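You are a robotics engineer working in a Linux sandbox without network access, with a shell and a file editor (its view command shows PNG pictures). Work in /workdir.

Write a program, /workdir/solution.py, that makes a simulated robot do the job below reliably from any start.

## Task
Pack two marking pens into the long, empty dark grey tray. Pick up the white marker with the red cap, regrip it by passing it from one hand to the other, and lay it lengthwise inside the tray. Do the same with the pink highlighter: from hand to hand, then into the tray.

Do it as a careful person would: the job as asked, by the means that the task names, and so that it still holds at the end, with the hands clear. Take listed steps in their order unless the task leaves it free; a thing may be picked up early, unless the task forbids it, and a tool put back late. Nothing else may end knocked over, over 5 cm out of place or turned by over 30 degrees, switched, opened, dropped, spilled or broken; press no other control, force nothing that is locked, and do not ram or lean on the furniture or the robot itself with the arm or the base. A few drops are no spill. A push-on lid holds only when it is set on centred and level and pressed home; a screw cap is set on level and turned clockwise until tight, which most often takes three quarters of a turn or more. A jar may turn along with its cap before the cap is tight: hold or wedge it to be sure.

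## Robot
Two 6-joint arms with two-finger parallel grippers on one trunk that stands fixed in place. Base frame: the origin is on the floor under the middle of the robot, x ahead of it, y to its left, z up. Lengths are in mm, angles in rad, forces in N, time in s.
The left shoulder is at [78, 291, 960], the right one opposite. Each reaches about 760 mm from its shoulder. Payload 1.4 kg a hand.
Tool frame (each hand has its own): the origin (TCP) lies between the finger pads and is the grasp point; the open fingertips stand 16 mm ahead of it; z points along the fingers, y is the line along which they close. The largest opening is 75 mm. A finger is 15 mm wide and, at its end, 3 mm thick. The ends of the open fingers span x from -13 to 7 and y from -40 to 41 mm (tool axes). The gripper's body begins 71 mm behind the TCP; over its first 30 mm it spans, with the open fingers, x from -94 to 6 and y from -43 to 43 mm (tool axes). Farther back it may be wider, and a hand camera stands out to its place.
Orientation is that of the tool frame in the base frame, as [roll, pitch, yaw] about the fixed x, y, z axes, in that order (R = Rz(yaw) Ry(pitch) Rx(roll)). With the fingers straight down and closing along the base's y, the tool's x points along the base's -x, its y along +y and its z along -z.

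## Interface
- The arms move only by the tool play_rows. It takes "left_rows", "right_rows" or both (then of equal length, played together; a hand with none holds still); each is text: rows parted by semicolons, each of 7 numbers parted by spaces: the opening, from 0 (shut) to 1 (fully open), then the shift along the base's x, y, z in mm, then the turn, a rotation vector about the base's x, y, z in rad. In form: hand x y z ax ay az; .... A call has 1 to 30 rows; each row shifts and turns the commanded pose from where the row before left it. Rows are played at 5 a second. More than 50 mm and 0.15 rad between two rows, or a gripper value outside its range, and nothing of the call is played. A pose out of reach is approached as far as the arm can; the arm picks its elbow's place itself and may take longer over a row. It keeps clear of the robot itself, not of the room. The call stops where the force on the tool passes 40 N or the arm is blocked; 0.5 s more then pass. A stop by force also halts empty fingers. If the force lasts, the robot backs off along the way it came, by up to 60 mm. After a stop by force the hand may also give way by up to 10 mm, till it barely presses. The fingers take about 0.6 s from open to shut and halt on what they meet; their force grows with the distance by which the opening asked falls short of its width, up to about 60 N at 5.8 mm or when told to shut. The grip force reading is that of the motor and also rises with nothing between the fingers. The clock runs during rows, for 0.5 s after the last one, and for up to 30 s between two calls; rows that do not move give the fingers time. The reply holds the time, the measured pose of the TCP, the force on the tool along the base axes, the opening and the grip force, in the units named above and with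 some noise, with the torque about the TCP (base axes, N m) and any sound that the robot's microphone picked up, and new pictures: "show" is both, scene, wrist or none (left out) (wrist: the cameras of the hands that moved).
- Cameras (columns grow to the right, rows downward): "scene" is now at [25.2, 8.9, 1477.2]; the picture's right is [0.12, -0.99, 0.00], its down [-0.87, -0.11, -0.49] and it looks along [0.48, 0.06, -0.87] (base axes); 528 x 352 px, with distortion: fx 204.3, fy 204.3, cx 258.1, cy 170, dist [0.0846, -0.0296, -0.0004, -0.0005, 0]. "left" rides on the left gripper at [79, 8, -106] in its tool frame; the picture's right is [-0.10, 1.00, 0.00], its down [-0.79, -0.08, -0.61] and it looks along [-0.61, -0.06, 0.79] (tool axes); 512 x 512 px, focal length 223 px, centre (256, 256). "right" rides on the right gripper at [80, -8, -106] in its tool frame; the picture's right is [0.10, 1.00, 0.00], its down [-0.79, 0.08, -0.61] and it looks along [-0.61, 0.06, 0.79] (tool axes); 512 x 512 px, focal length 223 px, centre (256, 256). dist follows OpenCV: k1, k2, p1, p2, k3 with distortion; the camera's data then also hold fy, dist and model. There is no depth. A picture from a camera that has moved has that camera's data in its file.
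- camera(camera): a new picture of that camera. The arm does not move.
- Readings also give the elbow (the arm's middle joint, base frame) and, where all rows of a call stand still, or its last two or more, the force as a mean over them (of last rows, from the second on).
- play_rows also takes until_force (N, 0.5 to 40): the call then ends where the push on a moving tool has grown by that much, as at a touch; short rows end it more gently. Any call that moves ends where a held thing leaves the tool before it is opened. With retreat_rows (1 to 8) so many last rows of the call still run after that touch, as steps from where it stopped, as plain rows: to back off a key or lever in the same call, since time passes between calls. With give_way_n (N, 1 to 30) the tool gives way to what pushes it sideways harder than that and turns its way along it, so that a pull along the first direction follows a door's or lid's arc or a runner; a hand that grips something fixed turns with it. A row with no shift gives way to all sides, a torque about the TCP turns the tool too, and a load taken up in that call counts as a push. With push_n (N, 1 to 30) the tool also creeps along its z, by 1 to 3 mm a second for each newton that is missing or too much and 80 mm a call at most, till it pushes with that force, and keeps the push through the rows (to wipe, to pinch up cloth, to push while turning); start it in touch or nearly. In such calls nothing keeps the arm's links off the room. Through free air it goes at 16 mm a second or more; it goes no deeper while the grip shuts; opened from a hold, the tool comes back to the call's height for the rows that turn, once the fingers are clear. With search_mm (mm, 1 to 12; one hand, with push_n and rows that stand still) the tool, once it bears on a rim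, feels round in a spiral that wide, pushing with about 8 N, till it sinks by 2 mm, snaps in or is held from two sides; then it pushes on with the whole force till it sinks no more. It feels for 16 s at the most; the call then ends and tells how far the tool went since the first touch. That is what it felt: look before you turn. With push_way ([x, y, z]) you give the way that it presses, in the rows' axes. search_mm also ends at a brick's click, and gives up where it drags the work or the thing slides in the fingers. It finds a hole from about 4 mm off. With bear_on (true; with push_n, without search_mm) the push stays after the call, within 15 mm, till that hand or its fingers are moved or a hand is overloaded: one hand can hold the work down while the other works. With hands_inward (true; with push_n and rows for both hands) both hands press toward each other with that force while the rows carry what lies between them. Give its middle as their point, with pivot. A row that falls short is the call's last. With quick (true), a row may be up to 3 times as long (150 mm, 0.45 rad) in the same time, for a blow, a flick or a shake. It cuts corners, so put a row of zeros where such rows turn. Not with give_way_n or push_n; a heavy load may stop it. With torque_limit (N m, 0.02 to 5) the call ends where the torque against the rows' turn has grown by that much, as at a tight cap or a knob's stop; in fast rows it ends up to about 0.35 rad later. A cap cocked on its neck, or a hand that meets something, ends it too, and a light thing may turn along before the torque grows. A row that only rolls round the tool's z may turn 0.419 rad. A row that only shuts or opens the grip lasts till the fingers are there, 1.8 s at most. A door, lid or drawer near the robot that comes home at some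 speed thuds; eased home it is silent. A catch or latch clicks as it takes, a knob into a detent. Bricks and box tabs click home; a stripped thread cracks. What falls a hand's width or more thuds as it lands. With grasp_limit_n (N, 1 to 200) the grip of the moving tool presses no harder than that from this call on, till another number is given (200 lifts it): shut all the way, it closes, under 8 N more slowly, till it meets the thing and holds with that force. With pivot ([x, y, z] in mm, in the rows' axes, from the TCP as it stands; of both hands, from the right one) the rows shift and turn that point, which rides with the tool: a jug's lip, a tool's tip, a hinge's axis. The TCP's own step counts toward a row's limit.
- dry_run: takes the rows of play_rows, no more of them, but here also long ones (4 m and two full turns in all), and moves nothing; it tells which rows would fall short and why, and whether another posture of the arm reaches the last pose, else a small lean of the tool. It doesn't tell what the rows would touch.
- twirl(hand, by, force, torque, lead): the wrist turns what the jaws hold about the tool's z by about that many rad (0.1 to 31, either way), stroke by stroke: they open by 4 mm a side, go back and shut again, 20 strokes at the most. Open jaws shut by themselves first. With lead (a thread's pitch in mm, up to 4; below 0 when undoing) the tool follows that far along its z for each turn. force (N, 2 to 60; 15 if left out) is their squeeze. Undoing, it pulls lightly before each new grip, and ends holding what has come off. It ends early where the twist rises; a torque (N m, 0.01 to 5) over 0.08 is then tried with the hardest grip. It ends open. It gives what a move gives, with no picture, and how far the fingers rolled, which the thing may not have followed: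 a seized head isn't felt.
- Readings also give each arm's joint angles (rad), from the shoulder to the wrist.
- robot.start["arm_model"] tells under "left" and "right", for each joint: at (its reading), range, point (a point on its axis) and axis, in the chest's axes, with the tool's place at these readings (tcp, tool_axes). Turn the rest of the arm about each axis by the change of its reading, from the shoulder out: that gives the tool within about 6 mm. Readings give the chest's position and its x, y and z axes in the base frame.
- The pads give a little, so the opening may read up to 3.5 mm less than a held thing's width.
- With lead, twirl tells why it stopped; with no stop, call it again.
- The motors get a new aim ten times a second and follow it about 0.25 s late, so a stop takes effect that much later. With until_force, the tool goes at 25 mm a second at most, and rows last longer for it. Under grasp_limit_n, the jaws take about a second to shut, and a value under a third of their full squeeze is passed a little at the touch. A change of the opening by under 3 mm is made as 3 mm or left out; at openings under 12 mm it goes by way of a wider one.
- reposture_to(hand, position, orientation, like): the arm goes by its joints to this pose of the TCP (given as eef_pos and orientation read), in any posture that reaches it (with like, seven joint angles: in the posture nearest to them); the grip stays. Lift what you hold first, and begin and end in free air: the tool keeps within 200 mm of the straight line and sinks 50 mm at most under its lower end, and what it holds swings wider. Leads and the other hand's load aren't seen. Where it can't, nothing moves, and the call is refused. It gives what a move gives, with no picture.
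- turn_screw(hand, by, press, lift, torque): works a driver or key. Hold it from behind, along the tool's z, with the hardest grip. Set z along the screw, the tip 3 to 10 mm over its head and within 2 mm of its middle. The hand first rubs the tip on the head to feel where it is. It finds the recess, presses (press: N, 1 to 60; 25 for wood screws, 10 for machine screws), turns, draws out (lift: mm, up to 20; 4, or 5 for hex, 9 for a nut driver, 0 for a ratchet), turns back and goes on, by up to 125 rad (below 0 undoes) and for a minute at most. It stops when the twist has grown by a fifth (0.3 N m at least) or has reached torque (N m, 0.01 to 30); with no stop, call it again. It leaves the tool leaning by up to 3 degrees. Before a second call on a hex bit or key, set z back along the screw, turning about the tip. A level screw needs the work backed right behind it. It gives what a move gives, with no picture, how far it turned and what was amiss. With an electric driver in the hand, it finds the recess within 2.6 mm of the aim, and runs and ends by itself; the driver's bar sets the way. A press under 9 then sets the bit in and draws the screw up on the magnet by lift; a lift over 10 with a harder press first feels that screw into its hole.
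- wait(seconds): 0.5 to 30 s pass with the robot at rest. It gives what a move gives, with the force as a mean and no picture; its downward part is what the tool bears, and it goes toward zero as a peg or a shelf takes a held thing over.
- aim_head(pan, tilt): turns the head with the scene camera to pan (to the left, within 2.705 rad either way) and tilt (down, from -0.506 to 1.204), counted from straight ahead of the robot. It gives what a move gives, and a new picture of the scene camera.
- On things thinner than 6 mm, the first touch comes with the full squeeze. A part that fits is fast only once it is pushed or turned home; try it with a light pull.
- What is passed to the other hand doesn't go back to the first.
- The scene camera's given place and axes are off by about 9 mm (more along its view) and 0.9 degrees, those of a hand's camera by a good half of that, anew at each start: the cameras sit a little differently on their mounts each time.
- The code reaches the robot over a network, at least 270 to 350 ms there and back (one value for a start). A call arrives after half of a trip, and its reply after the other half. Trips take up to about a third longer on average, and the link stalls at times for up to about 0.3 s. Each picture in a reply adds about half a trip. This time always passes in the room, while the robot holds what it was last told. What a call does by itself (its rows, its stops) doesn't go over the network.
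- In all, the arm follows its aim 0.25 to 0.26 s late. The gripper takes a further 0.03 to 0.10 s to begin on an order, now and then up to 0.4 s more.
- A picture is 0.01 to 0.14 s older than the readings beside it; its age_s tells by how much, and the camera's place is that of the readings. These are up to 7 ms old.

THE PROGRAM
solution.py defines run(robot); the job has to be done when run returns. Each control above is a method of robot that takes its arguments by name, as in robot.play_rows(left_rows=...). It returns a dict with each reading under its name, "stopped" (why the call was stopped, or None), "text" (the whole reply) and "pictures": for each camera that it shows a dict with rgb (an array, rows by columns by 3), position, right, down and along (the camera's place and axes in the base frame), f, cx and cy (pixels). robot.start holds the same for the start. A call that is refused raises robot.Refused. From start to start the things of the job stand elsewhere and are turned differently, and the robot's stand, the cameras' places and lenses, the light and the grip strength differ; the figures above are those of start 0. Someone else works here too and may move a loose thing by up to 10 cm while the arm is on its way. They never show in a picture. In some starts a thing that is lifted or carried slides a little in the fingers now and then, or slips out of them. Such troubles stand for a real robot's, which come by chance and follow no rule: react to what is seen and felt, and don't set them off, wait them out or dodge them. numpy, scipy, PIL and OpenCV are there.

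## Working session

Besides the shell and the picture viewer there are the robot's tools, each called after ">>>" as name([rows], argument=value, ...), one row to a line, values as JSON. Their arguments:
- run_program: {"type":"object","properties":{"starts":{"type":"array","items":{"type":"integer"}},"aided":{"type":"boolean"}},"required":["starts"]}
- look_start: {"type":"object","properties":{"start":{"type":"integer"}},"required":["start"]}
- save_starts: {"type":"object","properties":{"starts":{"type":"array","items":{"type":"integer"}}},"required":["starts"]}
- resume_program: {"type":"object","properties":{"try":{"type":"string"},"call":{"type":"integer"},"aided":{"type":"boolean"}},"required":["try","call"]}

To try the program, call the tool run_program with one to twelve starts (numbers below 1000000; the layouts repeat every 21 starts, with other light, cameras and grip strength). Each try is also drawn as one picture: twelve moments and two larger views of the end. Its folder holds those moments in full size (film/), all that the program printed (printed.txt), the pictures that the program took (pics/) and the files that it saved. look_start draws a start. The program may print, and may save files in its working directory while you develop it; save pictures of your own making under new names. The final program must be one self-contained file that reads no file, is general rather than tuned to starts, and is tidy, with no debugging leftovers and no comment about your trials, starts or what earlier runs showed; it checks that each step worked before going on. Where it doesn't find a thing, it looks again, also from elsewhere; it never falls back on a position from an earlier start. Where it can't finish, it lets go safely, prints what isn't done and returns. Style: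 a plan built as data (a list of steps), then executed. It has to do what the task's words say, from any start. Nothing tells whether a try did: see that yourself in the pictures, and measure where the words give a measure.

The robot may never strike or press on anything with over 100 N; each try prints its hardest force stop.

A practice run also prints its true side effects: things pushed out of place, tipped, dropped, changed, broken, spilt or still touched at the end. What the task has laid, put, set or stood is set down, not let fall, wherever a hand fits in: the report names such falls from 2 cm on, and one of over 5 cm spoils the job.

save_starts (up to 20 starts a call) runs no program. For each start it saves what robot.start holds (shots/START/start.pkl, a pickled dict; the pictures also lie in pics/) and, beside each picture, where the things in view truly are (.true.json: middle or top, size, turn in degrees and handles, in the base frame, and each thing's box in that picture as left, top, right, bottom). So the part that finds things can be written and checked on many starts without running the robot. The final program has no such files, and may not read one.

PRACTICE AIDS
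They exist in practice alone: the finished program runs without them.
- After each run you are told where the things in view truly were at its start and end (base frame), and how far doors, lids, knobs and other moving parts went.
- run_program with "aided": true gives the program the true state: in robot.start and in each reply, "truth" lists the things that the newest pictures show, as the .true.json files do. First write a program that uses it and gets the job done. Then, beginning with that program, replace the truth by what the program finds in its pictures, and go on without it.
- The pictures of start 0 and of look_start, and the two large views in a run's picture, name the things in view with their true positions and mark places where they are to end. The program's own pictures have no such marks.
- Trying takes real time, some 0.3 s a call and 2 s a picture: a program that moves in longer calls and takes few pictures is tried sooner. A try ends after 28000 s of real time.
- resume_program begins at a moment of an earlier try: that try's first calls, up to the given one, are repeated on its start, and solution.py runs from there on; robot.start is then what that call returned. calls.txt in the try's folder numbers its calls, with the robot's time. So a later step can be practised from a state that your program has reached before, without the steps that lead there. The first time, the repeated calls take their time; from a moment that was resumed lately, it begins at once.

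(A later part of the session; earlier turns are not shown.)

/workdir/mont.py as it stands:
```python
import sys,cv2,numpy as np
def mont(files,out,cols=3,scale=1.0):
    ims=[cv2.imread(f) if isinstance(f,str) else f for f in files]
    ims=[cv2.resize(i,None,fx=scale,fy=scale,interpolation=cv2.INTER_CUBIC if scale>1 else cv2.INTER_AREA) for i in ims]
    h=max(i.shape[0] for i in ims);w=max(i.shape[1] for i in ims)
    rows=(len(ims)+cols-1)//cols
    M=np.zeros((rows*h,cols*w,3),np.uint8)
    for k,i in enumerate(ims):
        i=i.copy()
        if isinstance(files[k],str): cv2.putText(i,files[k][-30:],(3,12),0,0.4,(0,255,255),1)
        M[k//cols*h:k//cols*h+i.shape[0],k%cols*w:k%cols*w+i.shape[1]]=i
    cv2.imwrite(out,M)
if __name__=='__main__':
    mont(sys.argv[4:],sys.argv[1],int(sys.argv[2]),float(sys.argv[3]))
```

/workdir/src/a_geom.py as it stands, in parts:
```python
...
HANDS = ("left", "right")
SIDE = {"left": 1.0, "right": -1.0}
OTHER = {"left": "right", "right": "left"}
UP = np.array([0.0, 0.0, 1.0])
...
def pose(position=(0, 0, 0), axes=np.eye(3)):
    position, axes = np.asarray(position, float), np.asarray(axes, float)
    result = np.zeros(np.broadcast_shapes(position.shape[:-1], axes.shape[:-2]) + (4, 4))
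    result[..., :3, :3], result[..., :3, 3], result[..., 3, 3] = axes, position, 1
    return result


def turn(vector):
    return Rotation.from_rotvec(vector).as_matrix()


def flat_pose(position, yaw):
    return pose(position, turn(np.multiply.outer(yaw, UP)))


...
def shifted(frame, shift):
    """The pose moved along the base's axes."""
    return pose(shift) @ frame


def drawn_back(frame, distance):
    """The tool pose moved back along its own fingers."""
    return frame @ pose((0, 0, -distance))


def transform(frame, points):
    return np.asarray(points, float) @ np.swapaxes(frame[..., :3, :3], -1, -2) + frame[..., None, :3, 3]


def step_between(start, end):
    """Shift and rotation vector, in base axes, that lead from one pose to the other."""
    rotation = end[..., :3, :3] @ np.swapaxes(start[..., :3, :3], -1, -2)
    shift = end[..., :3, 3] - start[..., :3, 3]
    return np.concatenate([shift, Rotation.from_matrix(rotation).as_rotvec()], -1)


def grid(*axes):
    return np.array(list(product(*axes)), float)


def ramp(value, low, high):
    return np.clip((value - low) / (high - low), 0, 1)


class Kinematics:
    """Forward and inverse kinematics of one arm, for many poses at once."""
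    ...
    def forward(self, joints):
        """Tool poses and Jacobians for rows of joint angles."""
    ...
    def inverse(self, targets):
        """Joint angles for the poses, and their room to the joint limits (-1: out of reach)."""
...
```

```bash
cd /workdir; cat > src/b_things.py <<'E'

# ---------------------------------------------------------------- the things and the gripper

@dataclass(frozen=True)
class Pen:
    """A pen as coloured bands (from, to, radius, colour) along its axis, the cap last."""
    name: str
    length: float
    radius: float
    bands: tuple


MARKER = Pen("white marker", 135.0, 8.7,
             ((-67.5, -60.0, 8.0, "red"), (-60.0, 20.0, 8.5, "white"), (23.0, 67.5, 9.0, "red")))
HIGHLIGHTER = Pen("pink highlighter", 122.0, 8.2,
                  ((-61.0, -53.0, 7.5, "white"), (-53.0, 15.0, 8.0, "pink"), (18.0, 61.0, 8.5, "pink")))
TRAY_SIZE = np.array([175.0, 100.0, 18.0])
TRAY_FLOOR = 2.0
DESK_HEIGHT = 750.0

FULL_GAP = 75.0
FINGERTIP = np.array([1.5, 0.0, 15.5])
TIP_HALF_WIDTH = 5.0
# One finger as the hand camera sees it, y from its inner face: back edge, tip, outer edge.
FINGER_OUTLINE = np.array([(-39.0, 0, -29.3), (-20.0, 0, -2.3), (-3.5, 0, 15.7), (6.3, 0, 15.4),
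                           (6.3, 1.5, 15.4), (5.0, 6.3, -8.3), (6.4, 22.8, -52.3)])
# Outermost corners of the gripper's body, its camera and the wrist.
HAND_CORNERS = np.vstack([grid((-94, 6), (-48, 48), (-62, -100)),
                          grid((100,), (-22, 22), (-95, -125)),
                          grid((-85, -5), (-40, 40), (-170,))])


def both_fingers(points, gap):
    finger = np.asarray(points, float) + (0, gap / 2, 0)
    return np.array([finger, finger * (1, -1, 1)])


def lowest_tip(tool, gap):
    corners = both_fingers(FINGER_OUTLINE[2:5], gap).reshape(-1, 3)
    return transform(tool, corners)[..., 2].min(-1)

E
cat > src/d_arms.py <<'E'

# ---------------------------------------------------------------- moving the arms

class Arms:
    """Both arms. Keeps the commanded poses, and leads the soft joints by their friction."""

    FRICTION_LEAD = np.array([0.002, 0.013, 0.008, 0.008, 0.004, 0.004])
    ROW_SHIFT, ROW_TURN, CALL_ROWS = 32.0, 0.11, 30

    def __init__(self, robot):
        self.robot = robot
        self.readings = dict(robot.start)
        chest = np.array(robot.start["chest position"], float)
        self.model = {h: Kinematics(robot.start["arm_model"][h], chest) for h in HANDS}
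        self.command = {h: self.tool(h) for h in HANDS}
        self.opening = {h: min(self.gap(h), FULL_GAP) for h in HANDS}

    def tool(self, hand):
        axes = Rotation.from_euler("xyz", self.readings[hand + "_orientation"]).as_matrix()
        return pose(self.readings[hand + "_eef_pos"], axes)

    def gap(self, hand):
        return float(self.readings[hand + "_finger_gap"])

    def move(self, routes, gaps=None, look=False, pace=1.0, rest=1, **options):
        """Take each hand through its list of poses; False if the robot stopped on the way."""
        self.opening.update(gaps or {})
        paths = {h: self._commanded_path(h, route) for h, route in routes.items()}
        lengths = {h: self._row_lengths(path) for h, path in paths.items()}
        count = int(np.ceil(1.25 * max(l[-1] for l in lengths.values()) / pace))
        clock = np.linspace(0, 1, count + 1)
        progress = np.append(clock - 0.25 * np.sin(2 * np.pi * clock) / (2 * np.pi), np.ones(rest))
        poses = {h: self._resample(paths[h], lengths[h], progress) for h in paths}
        for first in range(0, len(progress) - 1, self.CALL_ROWS):
            last = min(first + self.CALL_ROWS, len(progress) - 1)
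            rows = {h + "_rows": self._rows(h, p[first:last + 1]) for h, p in poses.items()}
            if look and last == len(progress) - 1:
                rows["show"] = "wrist"
            self.readings.update(self.robot.play_rows(**rows, **options))
            stopped = bool(self.readings["stopped"])
            for hand in poses:
                self.command[hand] = self.tool(hand) if stopped else poses[hand][last]
            if stopped:
                return False
        return True

    def settle(self, hand, goal, tolerance=2.0):
        """Nudge the hand till it reads within the tolerance of the goal."""
        for _ in range(3):
            if np.linalg.norm(step_between(self.tool(hand), goal)[:3]) < tolerance:
                break
            self.move({hand: [goal]})

    def set_gap(self, hand, gap, **options):
        return self.move({hand: []}, {hand: gap}, rest=2, **options)

    def swing(self, hand, start, goal):
        """Poses on the way that the joints take, which stays within their ranges."""
        ends, _ = self.model[hand].inverse([start, goal])
        count = 1 + int(np.abs(ends[1] - ends[0]).max() / 0.12)
        return list(self.model[hand].forward(np.linspace(*ends, count + 1)[1:])[0])

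    def _commanded_path(self, hand, route):
        if not len(route):
            return np.array([self.command[hand]] * 2)
        model = self.model[hand]
        commanded, *joints = model.inverse([self.command[hand], self.tool(hand), *route])[0]
        lead, aims = commanded - joints[0], []
        for before, after in zip(joints, joints[1:]):
            way = after - before
            limit = np.maximum(self.FRICTION_LEAD, lead * np.sign(way) * (np.abs(way) < 0.05))
            lead = np.clip(lead + 3 * way, -limit, limit)
            aims.append(np.clip(after + lead, model.low, model.high))
        return np.array([self.command[hand], *model.forward(np.array(aims))[0]])

    def _row_lengths(self, path):
        steps = step_between(path[:-1], path[1:])
        rows = np.maximum(np.linalg.norm(steps[:, :3], axis=1) / self.ROW_SHIFT,
                          np.linalg.norm(steps[:, 3:], axis=1) / self.ROW_TURN)
        return np.append(0, np.cumsum(rows + 1e-6))

    @staticmethod
    def _resample(path, lengths, progress):
        place = np.interp(progress * lengths[-1], lengths, np.arange(len(path)))
        index = np.minimum(place.astype(int), len(path) - 2)
        step = step_between(path[index], path[index + 1]) * (place - index)[:, None]
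        return pose(path[index, :3, 3] + step[:, :3], turn(step[:, 3:]) @ path[index, :3, :3])

    def _rows(self, hand, poses):
        opening = np.clip(self.opening[hand] / FULL_GAP, 0, 1)
        return ";".join(" ".join(f"{value:.5f}" for value in (opening, *step))
                        for step in step_between(poses[:-1], poses[1:]))

E
cat > src/e_plan.py <<'E'

# ---------------------------------------------------------------- choosing grips

GRIP_OFFSET = 29.0
HANDOVER_ROLL = np.radians(62)
HANDOVER_HEIGHT = 85.0
NEAR, FAR = 1, -1
# Pitches (degrees: least, best, most) at which the two hands clear each other at the handover.
PITCHES = {NEAR: (-35, -15, -5), FAR: (-30, -5, 5)}


@dataclass(frozen=True)
class Grip:
    """How a hand stands to a pen whose x axis points to the side of the hand's camera."""
    end: int
    roll: float
    pitch: float
    cost: float = 0.0


def tool_on_pen(end, roll, pitch, depth):
    """Tool pose in the pen's frame, with the fingertips reaching depth past its axis."""
    zero = np.zeros_like(roll + pitch)
    rolled = pose((end * GRIP_OFFSET, 0, 0), turn(np.stack([np.pi + roll + zero, zero, zero], -1)))
    reach = depth - TIP_HALF_WIDTH * np.abs(np.sin(pitch)) + zero
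    pitched = pose(np.stack([zero, zero, reach], -1), turn(np.stack([zero, pitch + zero, zero], -1)))
    return rolled @ pitched @ pose(-FINGERTIP)


def reversed_pose(frame):
    return frame @ flat_pose((0, 0, 0), np.pi)


def best_grip(model, lying, end, free_depth, pitches=None):
    """The most upright grip within reach on a lying pen, and the pen's pose turned to suit it."""
    least, best, most = np.radians(PITCHES[end])
    if pitches is None:
        pitches = np.arange(least, most + 0.01, np.radians(5))
    flip, roll, pitch = grid((0, 1), np.radians(np.arange(-40, 41, 5)), pitches).T
    pens = np.array([lying, reversed_pose(lying)])[flip.astype(int)]
    tools = pens @ tool_on_pen(end, roll, pitch, 9.0)
    room = model.inverse([tools, drawn_back(tools, 50)])[1].reshape(2, -1).min(0)
    overhang = transform(tools, HAND_CORNERS)[..., 0].max(1) + 25 - free_depth
    cost = ((roll / 0.25) ** 2 + (roll / 0.35) ** 6 + ((pitch - best) / 0.5) ** 2
            + 8 * ramp(room, 0.3, 0.0) ** 2 + 1000 * (room < 0.03) + (np.maximum(overhang, 0) / 15) ** 2)
    index = cost.argmin()
    return Grip(end, roll[index], pitch[index], cost[index]), pens[index]


def handover_tool(hand, end, pitch, depth):
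    """Tool pose in the frame of the pen as it is passed, each hand leaning in from its side."""
    return tool_on_pen(end, SIDE[hand] * HANDOVER_ROLL, pitch, depth)

E
cat > src/dbg.py <<'E'

import pickle as _pk
np.set_printoptions(precision=1,suppress=True,linewidth=200)
class Recorder:
    def __init__(s,robot): s._r=robot;s.start=robot.start;s.Refused=robot.Refused;s.log=[dict(tag='start',reply=robot.start)];s.tag=''
    def __getattr__(s,n):
        f=getattr(s._r,n)
        def g(**k):
            r=f(**k);s.log.append(dict(tag=s.tag,call=n,args=k,reply=r));return r
        return g
    def thing(s,name):
        for e in s.log[::-1]:
            for k in e['reply'].get('truth',[]):
                if k['name']==name: return k
    def save(s): _pk.dump(s.log,open('log.pkl','wb'))
E
cat > e2.py <<'E'
def run(robot):
    R=Recorder(robot);A=Arms(R)
    def mv(tag,routes,*a,**k):
        R.tag=tag;ok=A.move(routes,*a,**k)
        R.log[-1].update(cmd=dict(A.command),goal={h:r[-1] for h,r in routes.items() if len(r)})
        for h,r in routes.items():
            e=step_between(r[-1],A.tool(h)) if len(r) else np.zeros(6)
            print(len(R.log)-1,tag,h[0],A.readings['time'],A.tool(h)[:3,3],'err',e[:3],np.degrees(e[3:]),'tip %.1f'%lowest_tip(A.tool(h),A.gap(h)),'F',A.readings[h+'_force'],'gap',A.gap(h),A.readings[h+'_grip_force'],A.readings['stopped'])
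    def tp(n):
        t=R.thing(n);return flat_pose(t['centre'],np.radians(t.get('yaw',0)))
    def say(n): print('      truth',{k:v for k,v in R.thing(n).items() if k not in('size','box')})
    try:
        park={h:pose((370,SIDE[h]*440,905),turn([0,np.pi,0])) for h in HANDS}
        mv('park',{h:A.swing(h,A.tool(h),park[h]) for h in HANDS},look=True)
        R.tag='survey';R.aim_head(pan=0,tilt=0.95)
        for name,pen,g,lane in [('marker pen',MARKER,'right',22),('highlighter',HIGHLIGHTER,'left',-22)]:
            t=OTHER[g];fd=660
            spot=tp('craft stick tray')@pose((0,lane,2))
            costs={e:best_grip(A.model[g],tp(name),e,fd)[0].cost+best_grip(A.model[t],spot,-e,fd)[0].cost for e in (NEAR,FAR)}
            end=min(costs,key=costs.get);print(costs)
            for k in range(3):
                P0=tp(name);G,P=best_grip(A.model[g],P0,end,fd);print(G)
                T=P@tool_on_pen(end,G.roll,G.pitch,pen.radius)
                mv('pick100',{g:A.swing(g,A.tool(g),drawn_back(T,100))},{g:75},look=True)
                mv('pick35',{g:[drawn_back(T,35)]},{g:44},look=True)
                if np.linalg.norm(tp(name)[:3,3]-P0[:3,3])<3:break
            mv('touch',{g:[T,shifted(T,-8*UP)]},look=True,pace=.4)
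            mv('close',{g:[]},{g:0},rest=2,look=True);say(name)
            mv('lift',{g:[shifted(drawn_back(T,40),30*UP)]},look=True);say(name)
            Gp,Pp=best_grip(A.model[t],spot,-end,fd);print(Gp)
            H=flat_pose((460,tp('craft stick tray')[1,3]+SIDE[g]*110,750+HANDOVER_HEIGHT),np.pi)
            TA=H@handover_tool(g,end,G.pitch,pen.radius);TB=H@handover_tool(t,-end,Gp.pitch,11)
            mv('ho70',{g:A.swing(g,A.tool(g),TA),t:A.swing(t,A.tool(t),drawn_back(TB,120))+[drawn_back(TB,70)]},{t:60},look=True);say(name)
            mv('ho30',{g:[TA],t:[drawn_back(TB,30)]},{t:44},look=True);say(name)
            mv('ho0',{g:[],t:[TB]},look=True);say(name)
            mv('hoclose',{g:[],t:[]},{t:0},rest=2,look=True);say(name)
            if A.gap(t)<8: print('missed');return
            mv('hoopen',{g:[]},{g:36},rest=2)
            mv('hoback',{t:[],g:[drawn_back(TA,70)]},look=True);say(name)
            for k in range(2):
                spot=tp('craft stick tray')@pose((0,lane,2))
                Gp,Pp=best_grip(A.model[t],spot,-end,fd,[Gp.pitch]);T=Pp@tool_on_pen(-end,Gp.roll,Gp.pitch,pen.radius)
                mv('put100',{g:A.swing(g,A.tool(g),park[g]),t:A.swing(t,A.tool(t),drawn_back(T,100))},look=True);say(name)
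                mv('put40',{t:[drawn_back(T,40)]},look=True);say(name)
                if np.linalg.norm((tp('craft stick tray')@pose((0,lane,2))-spot)[:3,3])<3:break
            mv('puttouch',{t:[T,shifted(T,-6*UP)]},look=True,pace=.4);say(name)
            mv('release',{t:[]},{t:27},rest=2,look=True);say(name)
            mv('putup',{t:[shifted(T,25*UP),drawn_back(T,100)]},look=True);say(name);print('   aim',spot[:3,3])
            mv('repark',{t:A.swing(t,A.tool(t),park[t])},{t:75})
            R.tag='check';R.camera(camera='scene');say(name)
    finally:
        R.save()
E
cat src/a_geom.py src/b_things.py src/d_arms.py src/e_plan.py src/dbg.py e2.py > solution.py
```

```text
(no output)
```

>>> run_program(starts=[2,0], aided=true)

```text
start 2: the program ran to its end; ended at 100 s after 38 calls; force stops 0; side effects: none; picture: runs/005_start2/film.png
truly, at the start (base frame, mm): marker pen middle [459.0, -160.0, 759.0], turned -94.0 degrees; craft stick tray middle [523.0, 26.0, 759.0], turned 90.0 degrees; highlighter middle [484.0, 275.0, 758.0], turned 101.0 degrees
truly, at the end (base frame, mm): marker pen middle [494.0, 45.0, 763.0], turned 92.0 degrees; craft stick tray middle [528.0, 29.0, 759.0], turned 90.0 degrees; highlighter middle [541.0, 25.0, 762.0], turned -92.0 degrees; adapter cord middle [655.0, 534.0, 752.0]; sponge middle [725.0, -395.0, 766.0]; 9 volt adapter middle [722.0, 345.0, 776.0], turned -90.0 degrees; AA battery middle [710.0, -230.0, 761.0], turned 0.0 degrees; pliers middle [757.0, -303.0, 758.0], turned 9.0 degrees; AA battery middle [710.0, -210.0, 761.0], turned 0.0 degrees; kitchen scale middle [765.0, -565.0, 759.0], turned -95.0 degrees; AA battery middle [710.0, -190.0, 761.0], turned 0.0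 degrees
truly, parts that move: test button slides from 0 (shut) to 2 (open) mm: -0 at the start, -0 to -0 on the way, -0 at the end; kitchen scale tare button slides from 0 (shut) to 2 (open) mm: -0 at the start, -0 to -0 on the way, -0 at the end
31.0], 'yaw': -177.0, 'tilt': 58, 'foot_top_z': [817.0, 846.0]}
29 hoclose l 76.2 [487.7 143.  837.2] err [0. 0. 0.] [0. 0. 0.] tip 822.0 F [-0.1, 0.8, -1.2] gap 14.7 53.0 None
29 hoclose r 76.2 [426.4 130.8 835. ] err [0. 0. 0.] [0. 0. 0.] tip 818.9 F [-2.3, -2.6, 2.1] gap 15.7 53.2 None
      truth {'name': 'highlighter', 'centre': [462.0, 133.0, 832.0], 'yaw': -178.0, 'tilt': 58, 'foot_top_z': [817.0, 847.0]}
30 hoopen l 78.1 [487.6 142.7 837.2] err [0. 0. 0.] [0. 0. 0.] tip 812.7 F [1.0, 0.5, -0.3] gap 35.7 0.0 None
31 hoback r 79.7 [426.4 130.9 835. ] err [0. 0. 0.] [0. 0. 0.] tip 818.9 F [-2.1, -2.5, 2.2] gap 15.7 52.9 None
31 hoback l 79.7 [482.6 205.9 869.7] err [-0.4  1.4 -1.7] [ 0.1  0.2 -0. ] tip 845.2 F [-0.6, -0.5, -1.6] gap 35.7 0.0 None
      truth {'name': 'highlighter', 'centre': [462.0, 133.0, 832.0], 'yaw': -177.0, 'tilt': 58, 'foot_top_z': [817.0, 847.0]}
32 put100 l 85.7 [366.6 439.  905.7] err [-3.4 -1.   0.7] [0.1 0.2 0.2] tip 890.0 F [7.3, 3.0, 1.2] gap 35.7 0.1 None
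32 put100 r 85.7 [539.2 -49.6 857.7] err [-1.2  0.9 -2.1] [-0.2  0.4 -0. ] tip 840.4 F [-2.5, 0.0, 0.3] gap 15.7 53.1 None
      truth {'name': 'highlighter', 'centre': [538.0, -15.0, 853.0], 'yaw': -91.0, 'tilt': 124, 'foot_top_z': [834.0, 873.0]}
33 put40 r 87.6 [545.6 -24.2 807. ] err [0.5 0.9 1.3] [ 0.1 -0.3  0.2] tip 789.6 F [-4.8, -3.2, 0.5] gap 15.7 53.0 None
      truth {'name': 'highlighter', 'centre': [545.0, 9.0, 803.0], 'yaw': -91.0, 'tilt': 125, 'foot_top_z': [784.0, 822.0]}
34 puttouch r 90.0 [551.1  -7.8 772.5] err [2.8 0.4 8.9] [ 0.1 -0.6 -0.2] tip 755.0 F [-2.0, -1.8, 4.4] gap 15.7 52.8 None
      truth {'name': 'highlighter', 'centre': [552.0, 25.0, 769.0], 'yaw': -92.0, 'tilt': 125, 'foot_top_z': [750.0, 788.0]}
35 release r 91.8 [554.8  -6.1 773.6] err [0. 0. 0.] [0. 0. 0.] tip 755.4 F [3.9, 0.5, 4.0] gap 26.6 0.0 None
      truth {'name': 'highlighter', 'centre': [552.0, 26.0, 762.0], 'yaw': -91.0, 'tilt': 126, 'foot_top_z': [750.0, 775.0]}
36 putup r 93.9 [538.8 -51.2 854.3] err [-1.6 -0.7 -5.5] [-0.7  0.8 -0.1] tip 836.6 F [7.4, 3.0, -0.1] gap 26.7 0.1 None
      truth {'name': 'highlighter', 'centre': [541.0, 25.0, 762.0], 'yaw': -92.0, 'tilt': 162, 'foot_top_z': [751.0, 773.0]}
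   aim [549.  26. 761.]
37 repark r 98.9 [ 367.9 -437.4  905.4] err [-2.1  2.6  0.4] [0.1 0.5 0.1] tip 889.6 F [-0.5, 1.0, -1.0] gap 75.0 0.1 None
      truth {'name': 'highlighter', 'centre': [541.0, 25.0, 762.0], 'yaw': -92.0, 'tilt': 162, 'foot_top_z': [751.0, 773.0]}

start 0: the program ran to its end; ended at 100 s after 38 calls; force stops 0; side effects: none; picture: runs/005_start0/film.png
truly, at the start (base frame, mm): marker pen middle [588.0, -122.0, 759.0], turned 41.0 degrees; craft stick tray middle [553.0, 31.0, 759.0], turned -31.0 degrees; highlighter middle [600.0, 225.0, 758.0], turned 20.0 degrees
truly, at the end (base frame, mm): marker pen middle [566.0, 43.0, 762.0], turned -28.0 degrees; craft stick tray middle [562.0, 24.0, 759.0], turned -31.0 degrees; highlighter middle [554.0, 14.0, 762.0], turned -34.0 degrees; adapter cord middle [655.0, 484.0, 752.0]; sponge middle [725.0, -445.0, 766.0]; AA battery middle [710.0, -280.0, 761.0], turned 0.0 degrees; 9 volt adapter middle [722.0, 295.0, 776.0], turned -90.0 degrees; AA battery middle [710.0, -260.0, 761.0], turned 0.0 degrees; pliers middle [757.0, -353.0, 758.0], turned 9.0 degrees; AA battery middle [710.0, -240.0, 761.0], turned 0.0 degrees; barrel plug middle [682.0, 690.0, 758.0], turned -178.0 degrees; battery tray middle [710.0, -230.0, 760.0], turned -90.0 degrees; AA battery middle [710.0, -220.0, 761.0], turned 0.0 degrees; hot glue stick middle [768.0, 561.0, 763.0], turned -16.0 degrees; rechargeable AA battery middle [710.0, -200.0, 761.0], turned 0.0 degrees; usb cable middle [604.0, 699.0, 630.0]
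truly, parts that move: test button slides from 0 (shut) to 2 (open) mm: -0 at the start, -0 to -0 on the way, -0 at the end; kitchen scale tare button slides from 0 (shut) to 2 (open) mm: -0 at the start, -0 to -0 on the way, -0 at the end
'yaw': -3.0, 'tilt': 56, 'foot_top_z': [824.0, 854.0]}
29 hoclose l 76.5 [425.4 142.7 841.6] err [0. 0. 0.] [0. 0. 0.] tip 826.2 F [2.2, -0.3, -1.0] gap 14.5 60.0 None
29 hoclose r 76.5 [483.9 127.2 832. ] err [0. 0. 0.] [0. 0. 0.] tip 815.7 F [-4.2, -4.6, 2.8] gap 15.8 59.9 None
      truth {'name': 'highlighter', 'centre': [461.0, 130.0, 840.0], 'yaw': -3.0, 'tilt': 56, 'foot_top_z': [826.0, 855.0]}
30 hoopen l 78.6 [426.3 143.  842.1] err [0. 0. 0.] [0. 0. 0.] tip 816.9 F [1.4, 0.3, -1.5] gap 36.6 0.1 None
31 hoback r 80.3 [484.4 128.6 833.6] err [0. 0. 0.] [0. 0. 0.] tip 817.5 F [-2.9, -2.6, 1.0] gap 15.5 59.8 None
31 hoback l 80.3 [393.8 197.9 867.1] err [-2.4 -0.7 -1.7] [0.2 0.7 0.1] tip 841.8 F [4.3, 0.4, -3.5] gap 36.6 0.1 None
      truth {'name': 'highlighter', 'centre': [461.0, 131.0, 842.0], 'yaw': -4.0, 'tilt': 56, 'foot_top_z': [830.0, 855.0]}
32 put100 l 84.8 [368.5 438.3 902.8] err [-1.5 -1.7 -2.2] [-0.3  0.5  0.2] tip 887.0 F [-2.6, -2.2, -0.8] gap 36.6 0.1 None
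32 put100 r 84.8 [519.   -1.1 849.7] err [-3. -2. -9.] [-0.8  1.1  0.5] tip 831.9 F [-4.4, -2.2, -2.5] gap 15.5 59.5 None
      truth {'name': 'highlighter', 'centre': [502.0, 15.0, 851.0], 'yaw': -34.0, 'tilt': 107, 'foot_top_z': [838.0, 864.0]}
33 put40 r 87.0 [546.9  -4.8 803.7] err [-1.7 -0.7 -1.5] [-0.6  0.3 -0.1] tip 785.8 F [-13.4, -7.3, 0.5] gap 15.5 60.2 None
      truth {'name': 'highlighter', 'centre': [530.0, 11.0, 805.0], 'yaw': -34.0, 'tilt': 106, 'foot_top_z': [791.0, 819.0]}
34 puttouch r 89.4 [569.6  -4.4 768.5] err [3.3 3.  5. ] [ 0.7 -0.8  0.2] tip 750.4 F [-2.5, -1.6, 2.2] gap 15.5 59.5 None
      truth {'name': 'highlighter', 'centre': [553.0, 11.0, 771.0], 'yaw': -34.0, 'tilt': 105, 'foot_top_z': [757.0, 785.0]}
35 release r 91.3 [572.9  -1.8 770. ] err [0. 0. 0.] [0. 0. 0.] tip 750.6 F [-1.8, -0.7, 2.3] gap 27.4 0.1 None
      truth {'name': 'highlighter', 'centre': [559.0, 20.0, 762.0], 'yaw': -32.0, 'tilt': 179, 'foot_top_z': [753.0, 771.0]}
36 putup r 93.8 [518.2  -2.7 852.4] err [-3.8 -3.6 -6.3] [-0.9  1.1  0.2] tip 833.7 F [-6.1, -4.7, -2.5] gap 27.4 0.2 None
      truth {'name': 'highlighter', 'centre': [554.0, 14.0, 762.0], 'yaw': -34.0, 'tilt': 144, 'foot_top_z': [750.0, 775.0]}
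   aim [546.7   6.1 761. ]
37 repark r 99.1 [ 369.7 -439.   907.6] err [-0.3  1.   2.6] [-0.1 -0.2  0.1] tip 891.9 F [3.6, -0.3, 1.5] gap 74.6 0.1 None
      truth {'name': 'highlighter', 'centre': [554.0, 14.0, 762.0], 'yaw': -34.0, 'tilt': 144, 'foot_top_z': [750.0, 775.0]}
```

```bash
cd /workdir; cat runs/005_start2/printed.txt | sed "s/'name': //; s/'centre'//; s/'foot_top_z'//" | cut -c1-170 | head -42; cat > seq.py <<'E'
import sys,pickle,cv2,numpy as np
from mont import mont
run=sys.argv[1];a,b=int(sys.argv[2]),int(sys.argv[3]);cams=sys.argv[4].split(',') if len(sys.argv)>4 else ['left','right','scene']
L=pickle.load(open(f'runs/{run}/log.pkl','rb'));ims=[]
for i,e in enumerate(L):
    if a<=i<=b:
        for c,p in e['reply'].get('pictures',{}).items():
            if c in cams:
                im=p['rgb'][...,::-1].copy();cv2.putText(im,f"{i} {e['tag']} {c}",(5,25),0,0.8,(0,255,255),2);ims.append(im)
mont(ims,'v/a.png',5 if len(ims)>12 else 4,0.62 if len(ims)>12 else 0.78)
E
python3 seq.py 005_start2 3 19
```

```text
1 park l 3.5 [368.  442.2 903.3] err [-2.   2.2 -1.7] [0.6 0.3 0.2] tip 887.2 F [-0.1, 0.4, 0.5] gap 75.0 0.0 None
1 park r 3.5 [ 370.3 -439.3  902.8] err [ 0.3  0.7 -2.2] [-0.3  0.1  0.2] tip 886.9 F [-4.1, 2.1, -1.5] gap 75.0 0.0 None
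{1: np.float64(0.12184696791468332), -1: np.float64(5.007417855406813e-32)}
Grip(end=-1, roll=np.float64(0.0), pitch=np.float64(-0.08726646259971638), cost=np.float64(3.774822690998982e-32))
3 pick100 r 10.3 [ 461.9 -136.6  867.6] err [1.5 3.  1.7] [ 0.5 -0.5 -0. ] tip 851.3 F [-4.1, -2.0, -0.4] gap 75.0 0.0 None
4 pick35 r 12.1 [ 460.6 -134.   800.7] err [-0.2 -0.  -0.5] [ 0.1 -0.2  0. ] tip 784.7 F [0.1, -0.6, 1.5] gap 44.0 0.0 None
5 touch r 14.2 [ 461.5 -131.1  764.8] err [ 0.5 -0.2  6.5] [-0.1 -0.3 -0.1] tip 748.8 F [-1.3, -0.6, 5.3] gap 44.0 0.1 None
6 close r 16.3 [ 454.8 -132.2  764. ] err [0. 0. 0.] [0. 0. 0.] tip 748.0 F [-1.2, -0.3, 5.0] gap 15.7 52.6 None
      truth {'marker pen', : [450.0, -160.0, 759.0], 'yaw': -95.0, 'tilt': 0, : [750.0, 768.0]}
7 lift r 18.2 [ 459.  -135.6  835.1] err [-1.8 -1.2 -1.1] [-0.3  0.5  0.1] tip 819.2 F [-1.3, 0.1, -2.3] gap 15.7 53.6 None
      truth {'marker pen', : [455.0, -163.0, 829.0], 'yaw': -95.0, 'tilt': 1, : [819.0, 838.0]}
Grip(end=1, roll=np.float64(0.0), pitch=np.float64(-0.26179938779914935), cost=np.float64(1.232595164407831e-32))
8 ho70 r 23.8 [489.  -91.  835.4] err [-0.1 -0.5 -3. ] [-0.6 -0.2  0. ] tip 819.6 F [0.4, -0.9, 1.2] gap 15.7 53.1 None
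8 ho70 l 23.8 [410.  -19.1 867.8] err [-0.3  0.2 -1.6] [0.1 0.2 0. ] tip 832.2 F [0.5, 0.5, -0.8] gap 60.1 0.1 None
      truth {'marker pen', : [460.0, -77.0, 828.0], 'yaw': 177.0, 'tilt': 59, : [814.0, 842.0]}
9 ho30 r 25.5 [489.  -90.2 837.4] err [-0.1  0.3 -1. ] [0.  0.2 0. ] tip 821.7 F [-1.3, -0.1, 0.0] gap 15.7 53.2 None
9 ho30 l 25.5 [420.  -53.5 850.4] err [-0.7 -0.1 -0.9] [ 0.2  0.2 -0.2] tip 821.9 F [-3.9, 2.2, 2.1] gap 44.0 0.0 None
      truth {'marker pen', : [460.0, -77.0, 830.0], 'yaw': 177.0, 'tilt': 60, : [816.0, 843.0]}
10 ho0 r 27.2 [489.  -90.2 837.4] err [0. 0. 0.] [0. 0. 0.] tip 821.7 F [-1.4, 0.0, 0.8] gap 15.7 52.9 None
10 ho0 l 27.2 [429.1 -79.  838.2] err [0.7 0.  0.5] [ 0.1 -0.3  0.1] tip 809.7 F [-4.2, 2.9, 1.9] gap 44.0 0.1 None
      truth {'marker pen', : [460.0, -77.0, 830.0], 'yaw': 177.0, 'tilt': 60, : [816.0, 843.0]}
11 hoclose r 29.1 [488.8 -90.5 837.9] err [0. 0. 0.] [0. 0. 0.] tip 822.3 F [-1.0, -0.2, -0.3] gap 15.7 53.4 None
11 hoclose l 29.1 [430.2 -80.1 837.8] err [0. 0. 0.] [0. 0. 0.] tip 821.3 F [-2.5, 2.3, 2.1] gap 16.8 53.1 None
      truth {'marker pen', : [460.0, -78.0, 831.0], 'yaw': 177.0, 'tilt': 60, : [816.0, 845.0]}
12 hoopen r 31.0 [489.2 -90.4 838.3] err [0. 0. 0.] [0. 0. 0.] tip 813.8 F [1.0, -0.8, -0.2] gap 35.7 0.1 None
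13 hoback l 32.6 [430.3 -80.4 838.1] err [0. 0. 0.] [0. 0. 0.] tip 821.7 F [-1.9, 1.9, 1.0] gap 16.7 52.6 None
13 hoback r 32.6 [ 483.2 -152.6  871.1] err [ 0.2 -0.6 -0.1] [-0.1  0.6 -0.2] tip 846.6 F [0.5, 0.1, -3.1] gap 35.7 0.2 None
      truth {'marker pen', : [460.0, -78.0, 830.0], 'yaw': 178.0, 'tilt': 60, : [815.0, 846.0]}
14 put100 r 38.6 [ 369.2 -438.6  906.2] err [-0.8  1.4  1.2] [ 0.4  0.1 -0.1] tip 890.4 F [4.3, -1.5, -0.2] gap 35.7 0.0 None
14 put100 l 38.6 [500.   84.5 864.4] err [-1.   1.1 -1.1] [ 0.1  0.3 -0.2] tip 847.8 F [3.3, -1.3, 1.7] gap 16.7 52.4 None
      truth {'marker pen', : [498.0, 64.0, 861.0], 'yaw': 90.0, 'tilt': 119, : [841.0, 881.0]}
15 put40 l 40.5 [500.9  68.5 805.5] err [-0.1  0.6 -2.1] [-0.  -0.1  0.1] tip 789.0 F [1.1, -0.1, 1.4] gap 16.7 52.9 None
      truth {'marker pen', : [500.0, 51.0, 802.0], 'yaw': 90.0, 'tilt': 119, : [782.0, 822.0]}
16 puttouch l 42.6 [501.3  58.4 771.9] err [0.3 0.8 8.9] [-0.2 -0.2  0.4] tip 755.4 F [0.7, 0.6, 5.7] gap 16.7 53.6 None
      truth {'marker pen', : [501.0, 41.0, 769.0], 'yaw': 91.0, 'tilt': 120, : [750.0, 789.0]}
17 release l 44.9 [501.   59.2 773.4] err [0. 0. 0.] [0. 0. 0.] tip 756.9 F [-1.9, 1.8, 0.0] gap 26.6 0.0 None
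      truth {'marker pen', : [502.0, 42.0, 764.0], 'yaw': 91.0, 'tilt': 126, : [749.0, 778.0]}
18 putup l 47.0 [499.1  84.6 864.7] err [-1.9  1.2 -0.8] [0.3 0.2 0.1] tip 848.2 F [-0.3, -0.1, -1.5] gap 26.6 0.0 None
      truth {'marker pen', : [501.0, 42.0, 764.0], 'yaw': 92.0, 'tilt': 126, : [749.0, 778.0]}
   aim [501.  26. 761.]
19 repark l 52.0 [370.3 440.9 904. ] err [ 0.3  0.9 -1. ] [ 0.2 -0.3 -0.1] tip 888.2 F [3.6, 2.3, 0.6] gap 75.0 0.1 None
      truth {'marker pen', : [501.0, 42.0, 764.0], 'yaw': 92.0, 'tilt': 126, : [749.0, 778.0]}
```

View /workdir/v/a.png

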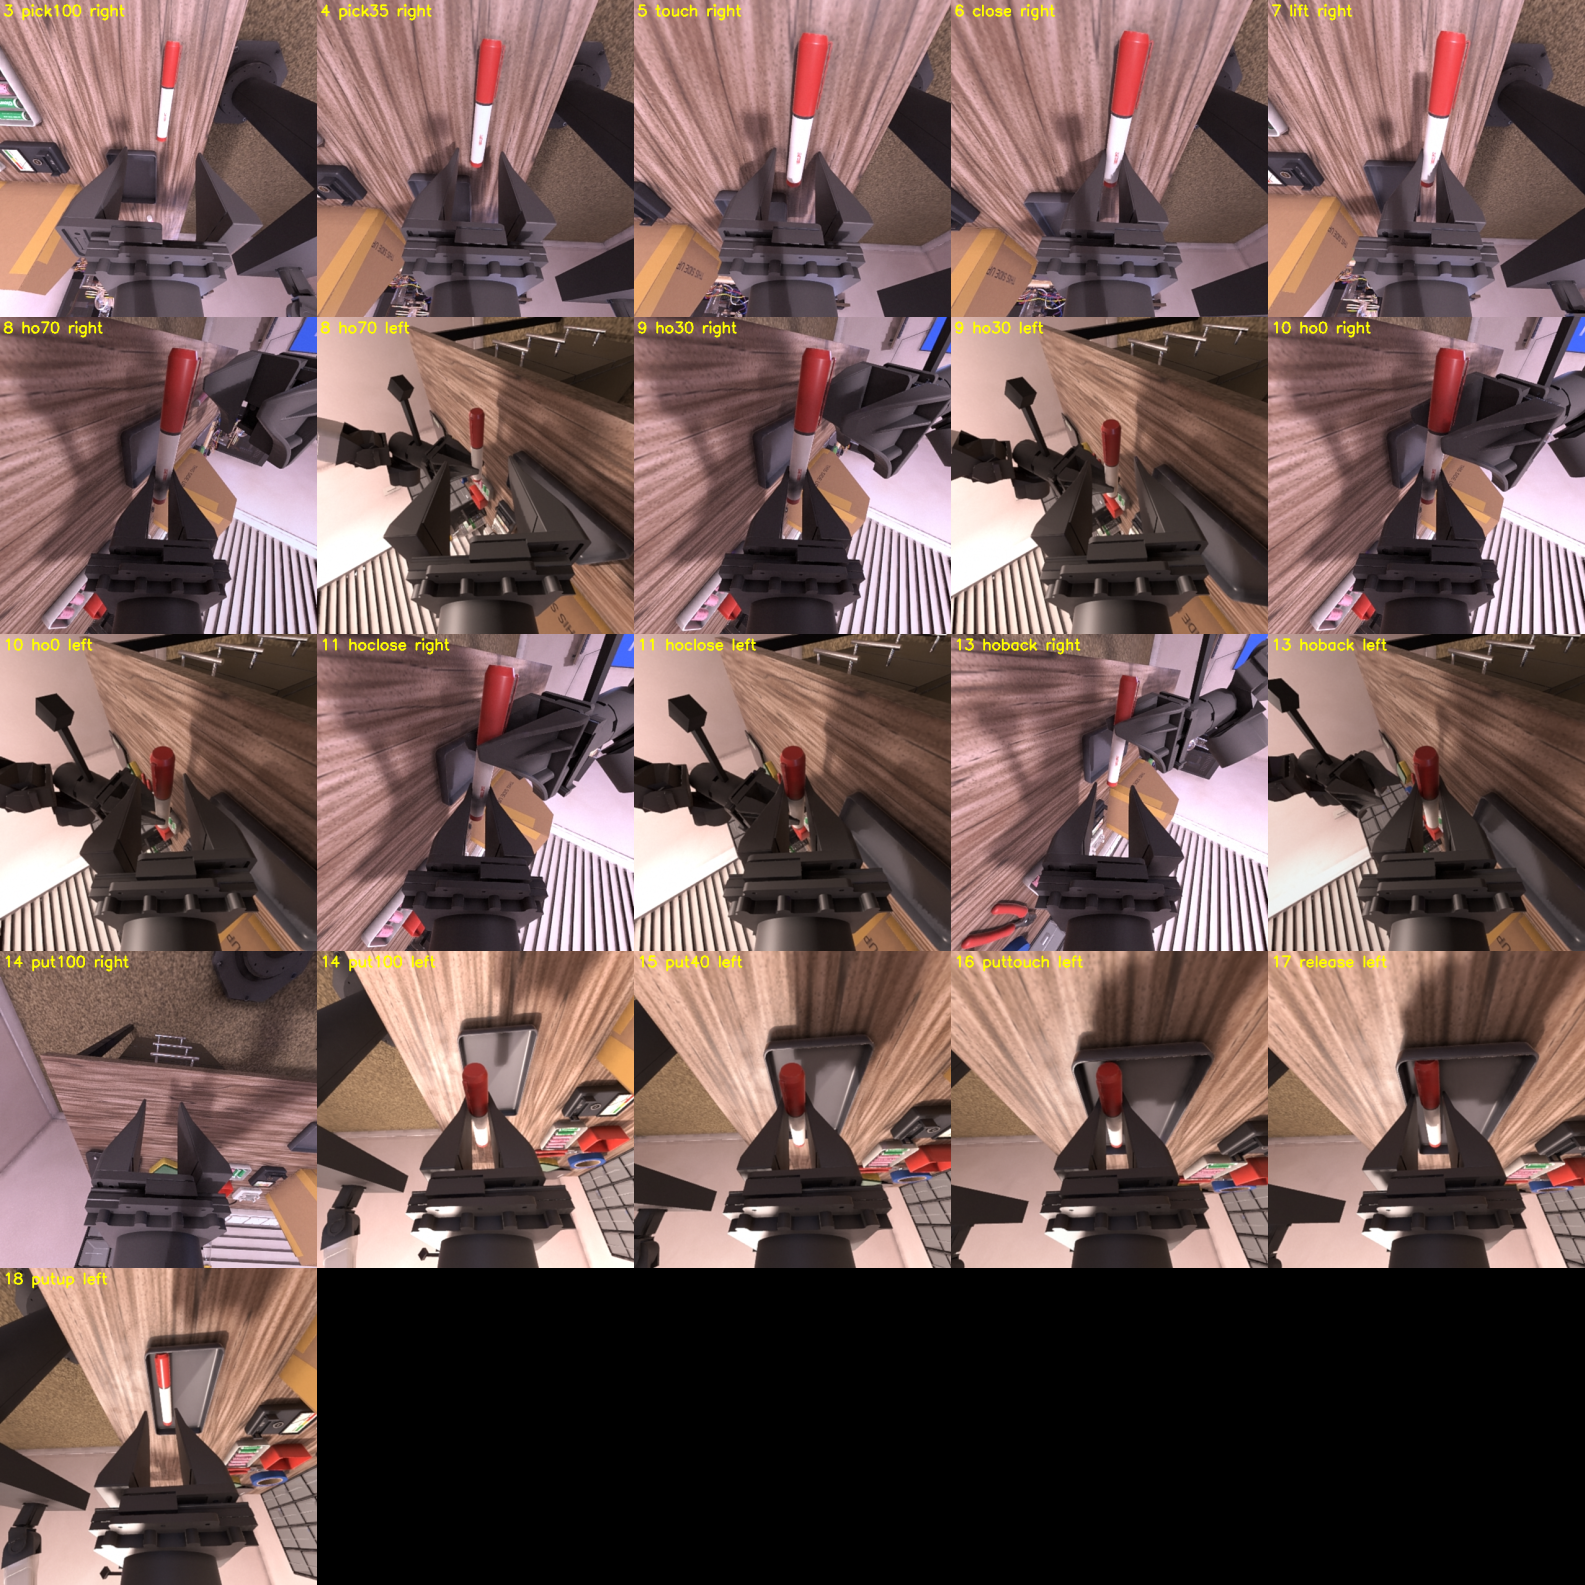

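```bash
cd /workdir; python3 - <<'E'
s=open('e2.py').read()
s=s.replace("""            mv('close',{g:[]},{g:0},rest=2,look=True);say(name)""","""            mv('unload',{g:[shifted(A.tool(g),0.7*UP)]})
            mv('close',{g:[]},{g:0},rest=2);say(name)""")
s=s.replace("""            mv('release',{t:[]},{t:27},rest=2,look=True);say(name)""","""            mv('unload',{t:[shifted(A.tool(t),0.7*UP)]})
            mv('release',{t:[]},{t:27},rest=2);say(name)""")
s=s.replace("mv('hoclose',{g:[],t:[]},{t:0},rest=2,look=True)","mv('hoclose',{g:[],t:[]},{t:0},rest=2)")
s=s.replace("def say(n): print('      truth',{k:v for k,v in R.thing(n).items() if k not in('size','box')})","def say(n): print('      truth',*[v for k,v in R.thing(n).items() if k not in('size','box')])")
s=s.replace("        R.save()","        R.save();print('.\\n'*900)")
open('e2.py','w').write(s)
E
sed -i "s/print('.\\\\n'\*900)/print(' '*2500)/" e2.py; tail -2 e2.py
cat src/a_geom.py src/b_things.py src/d_arms.py src/e_plan.py src/dbg.py e2.py > solution.py
```

```text
    finally:
        R.save();print(' '*2500)
```

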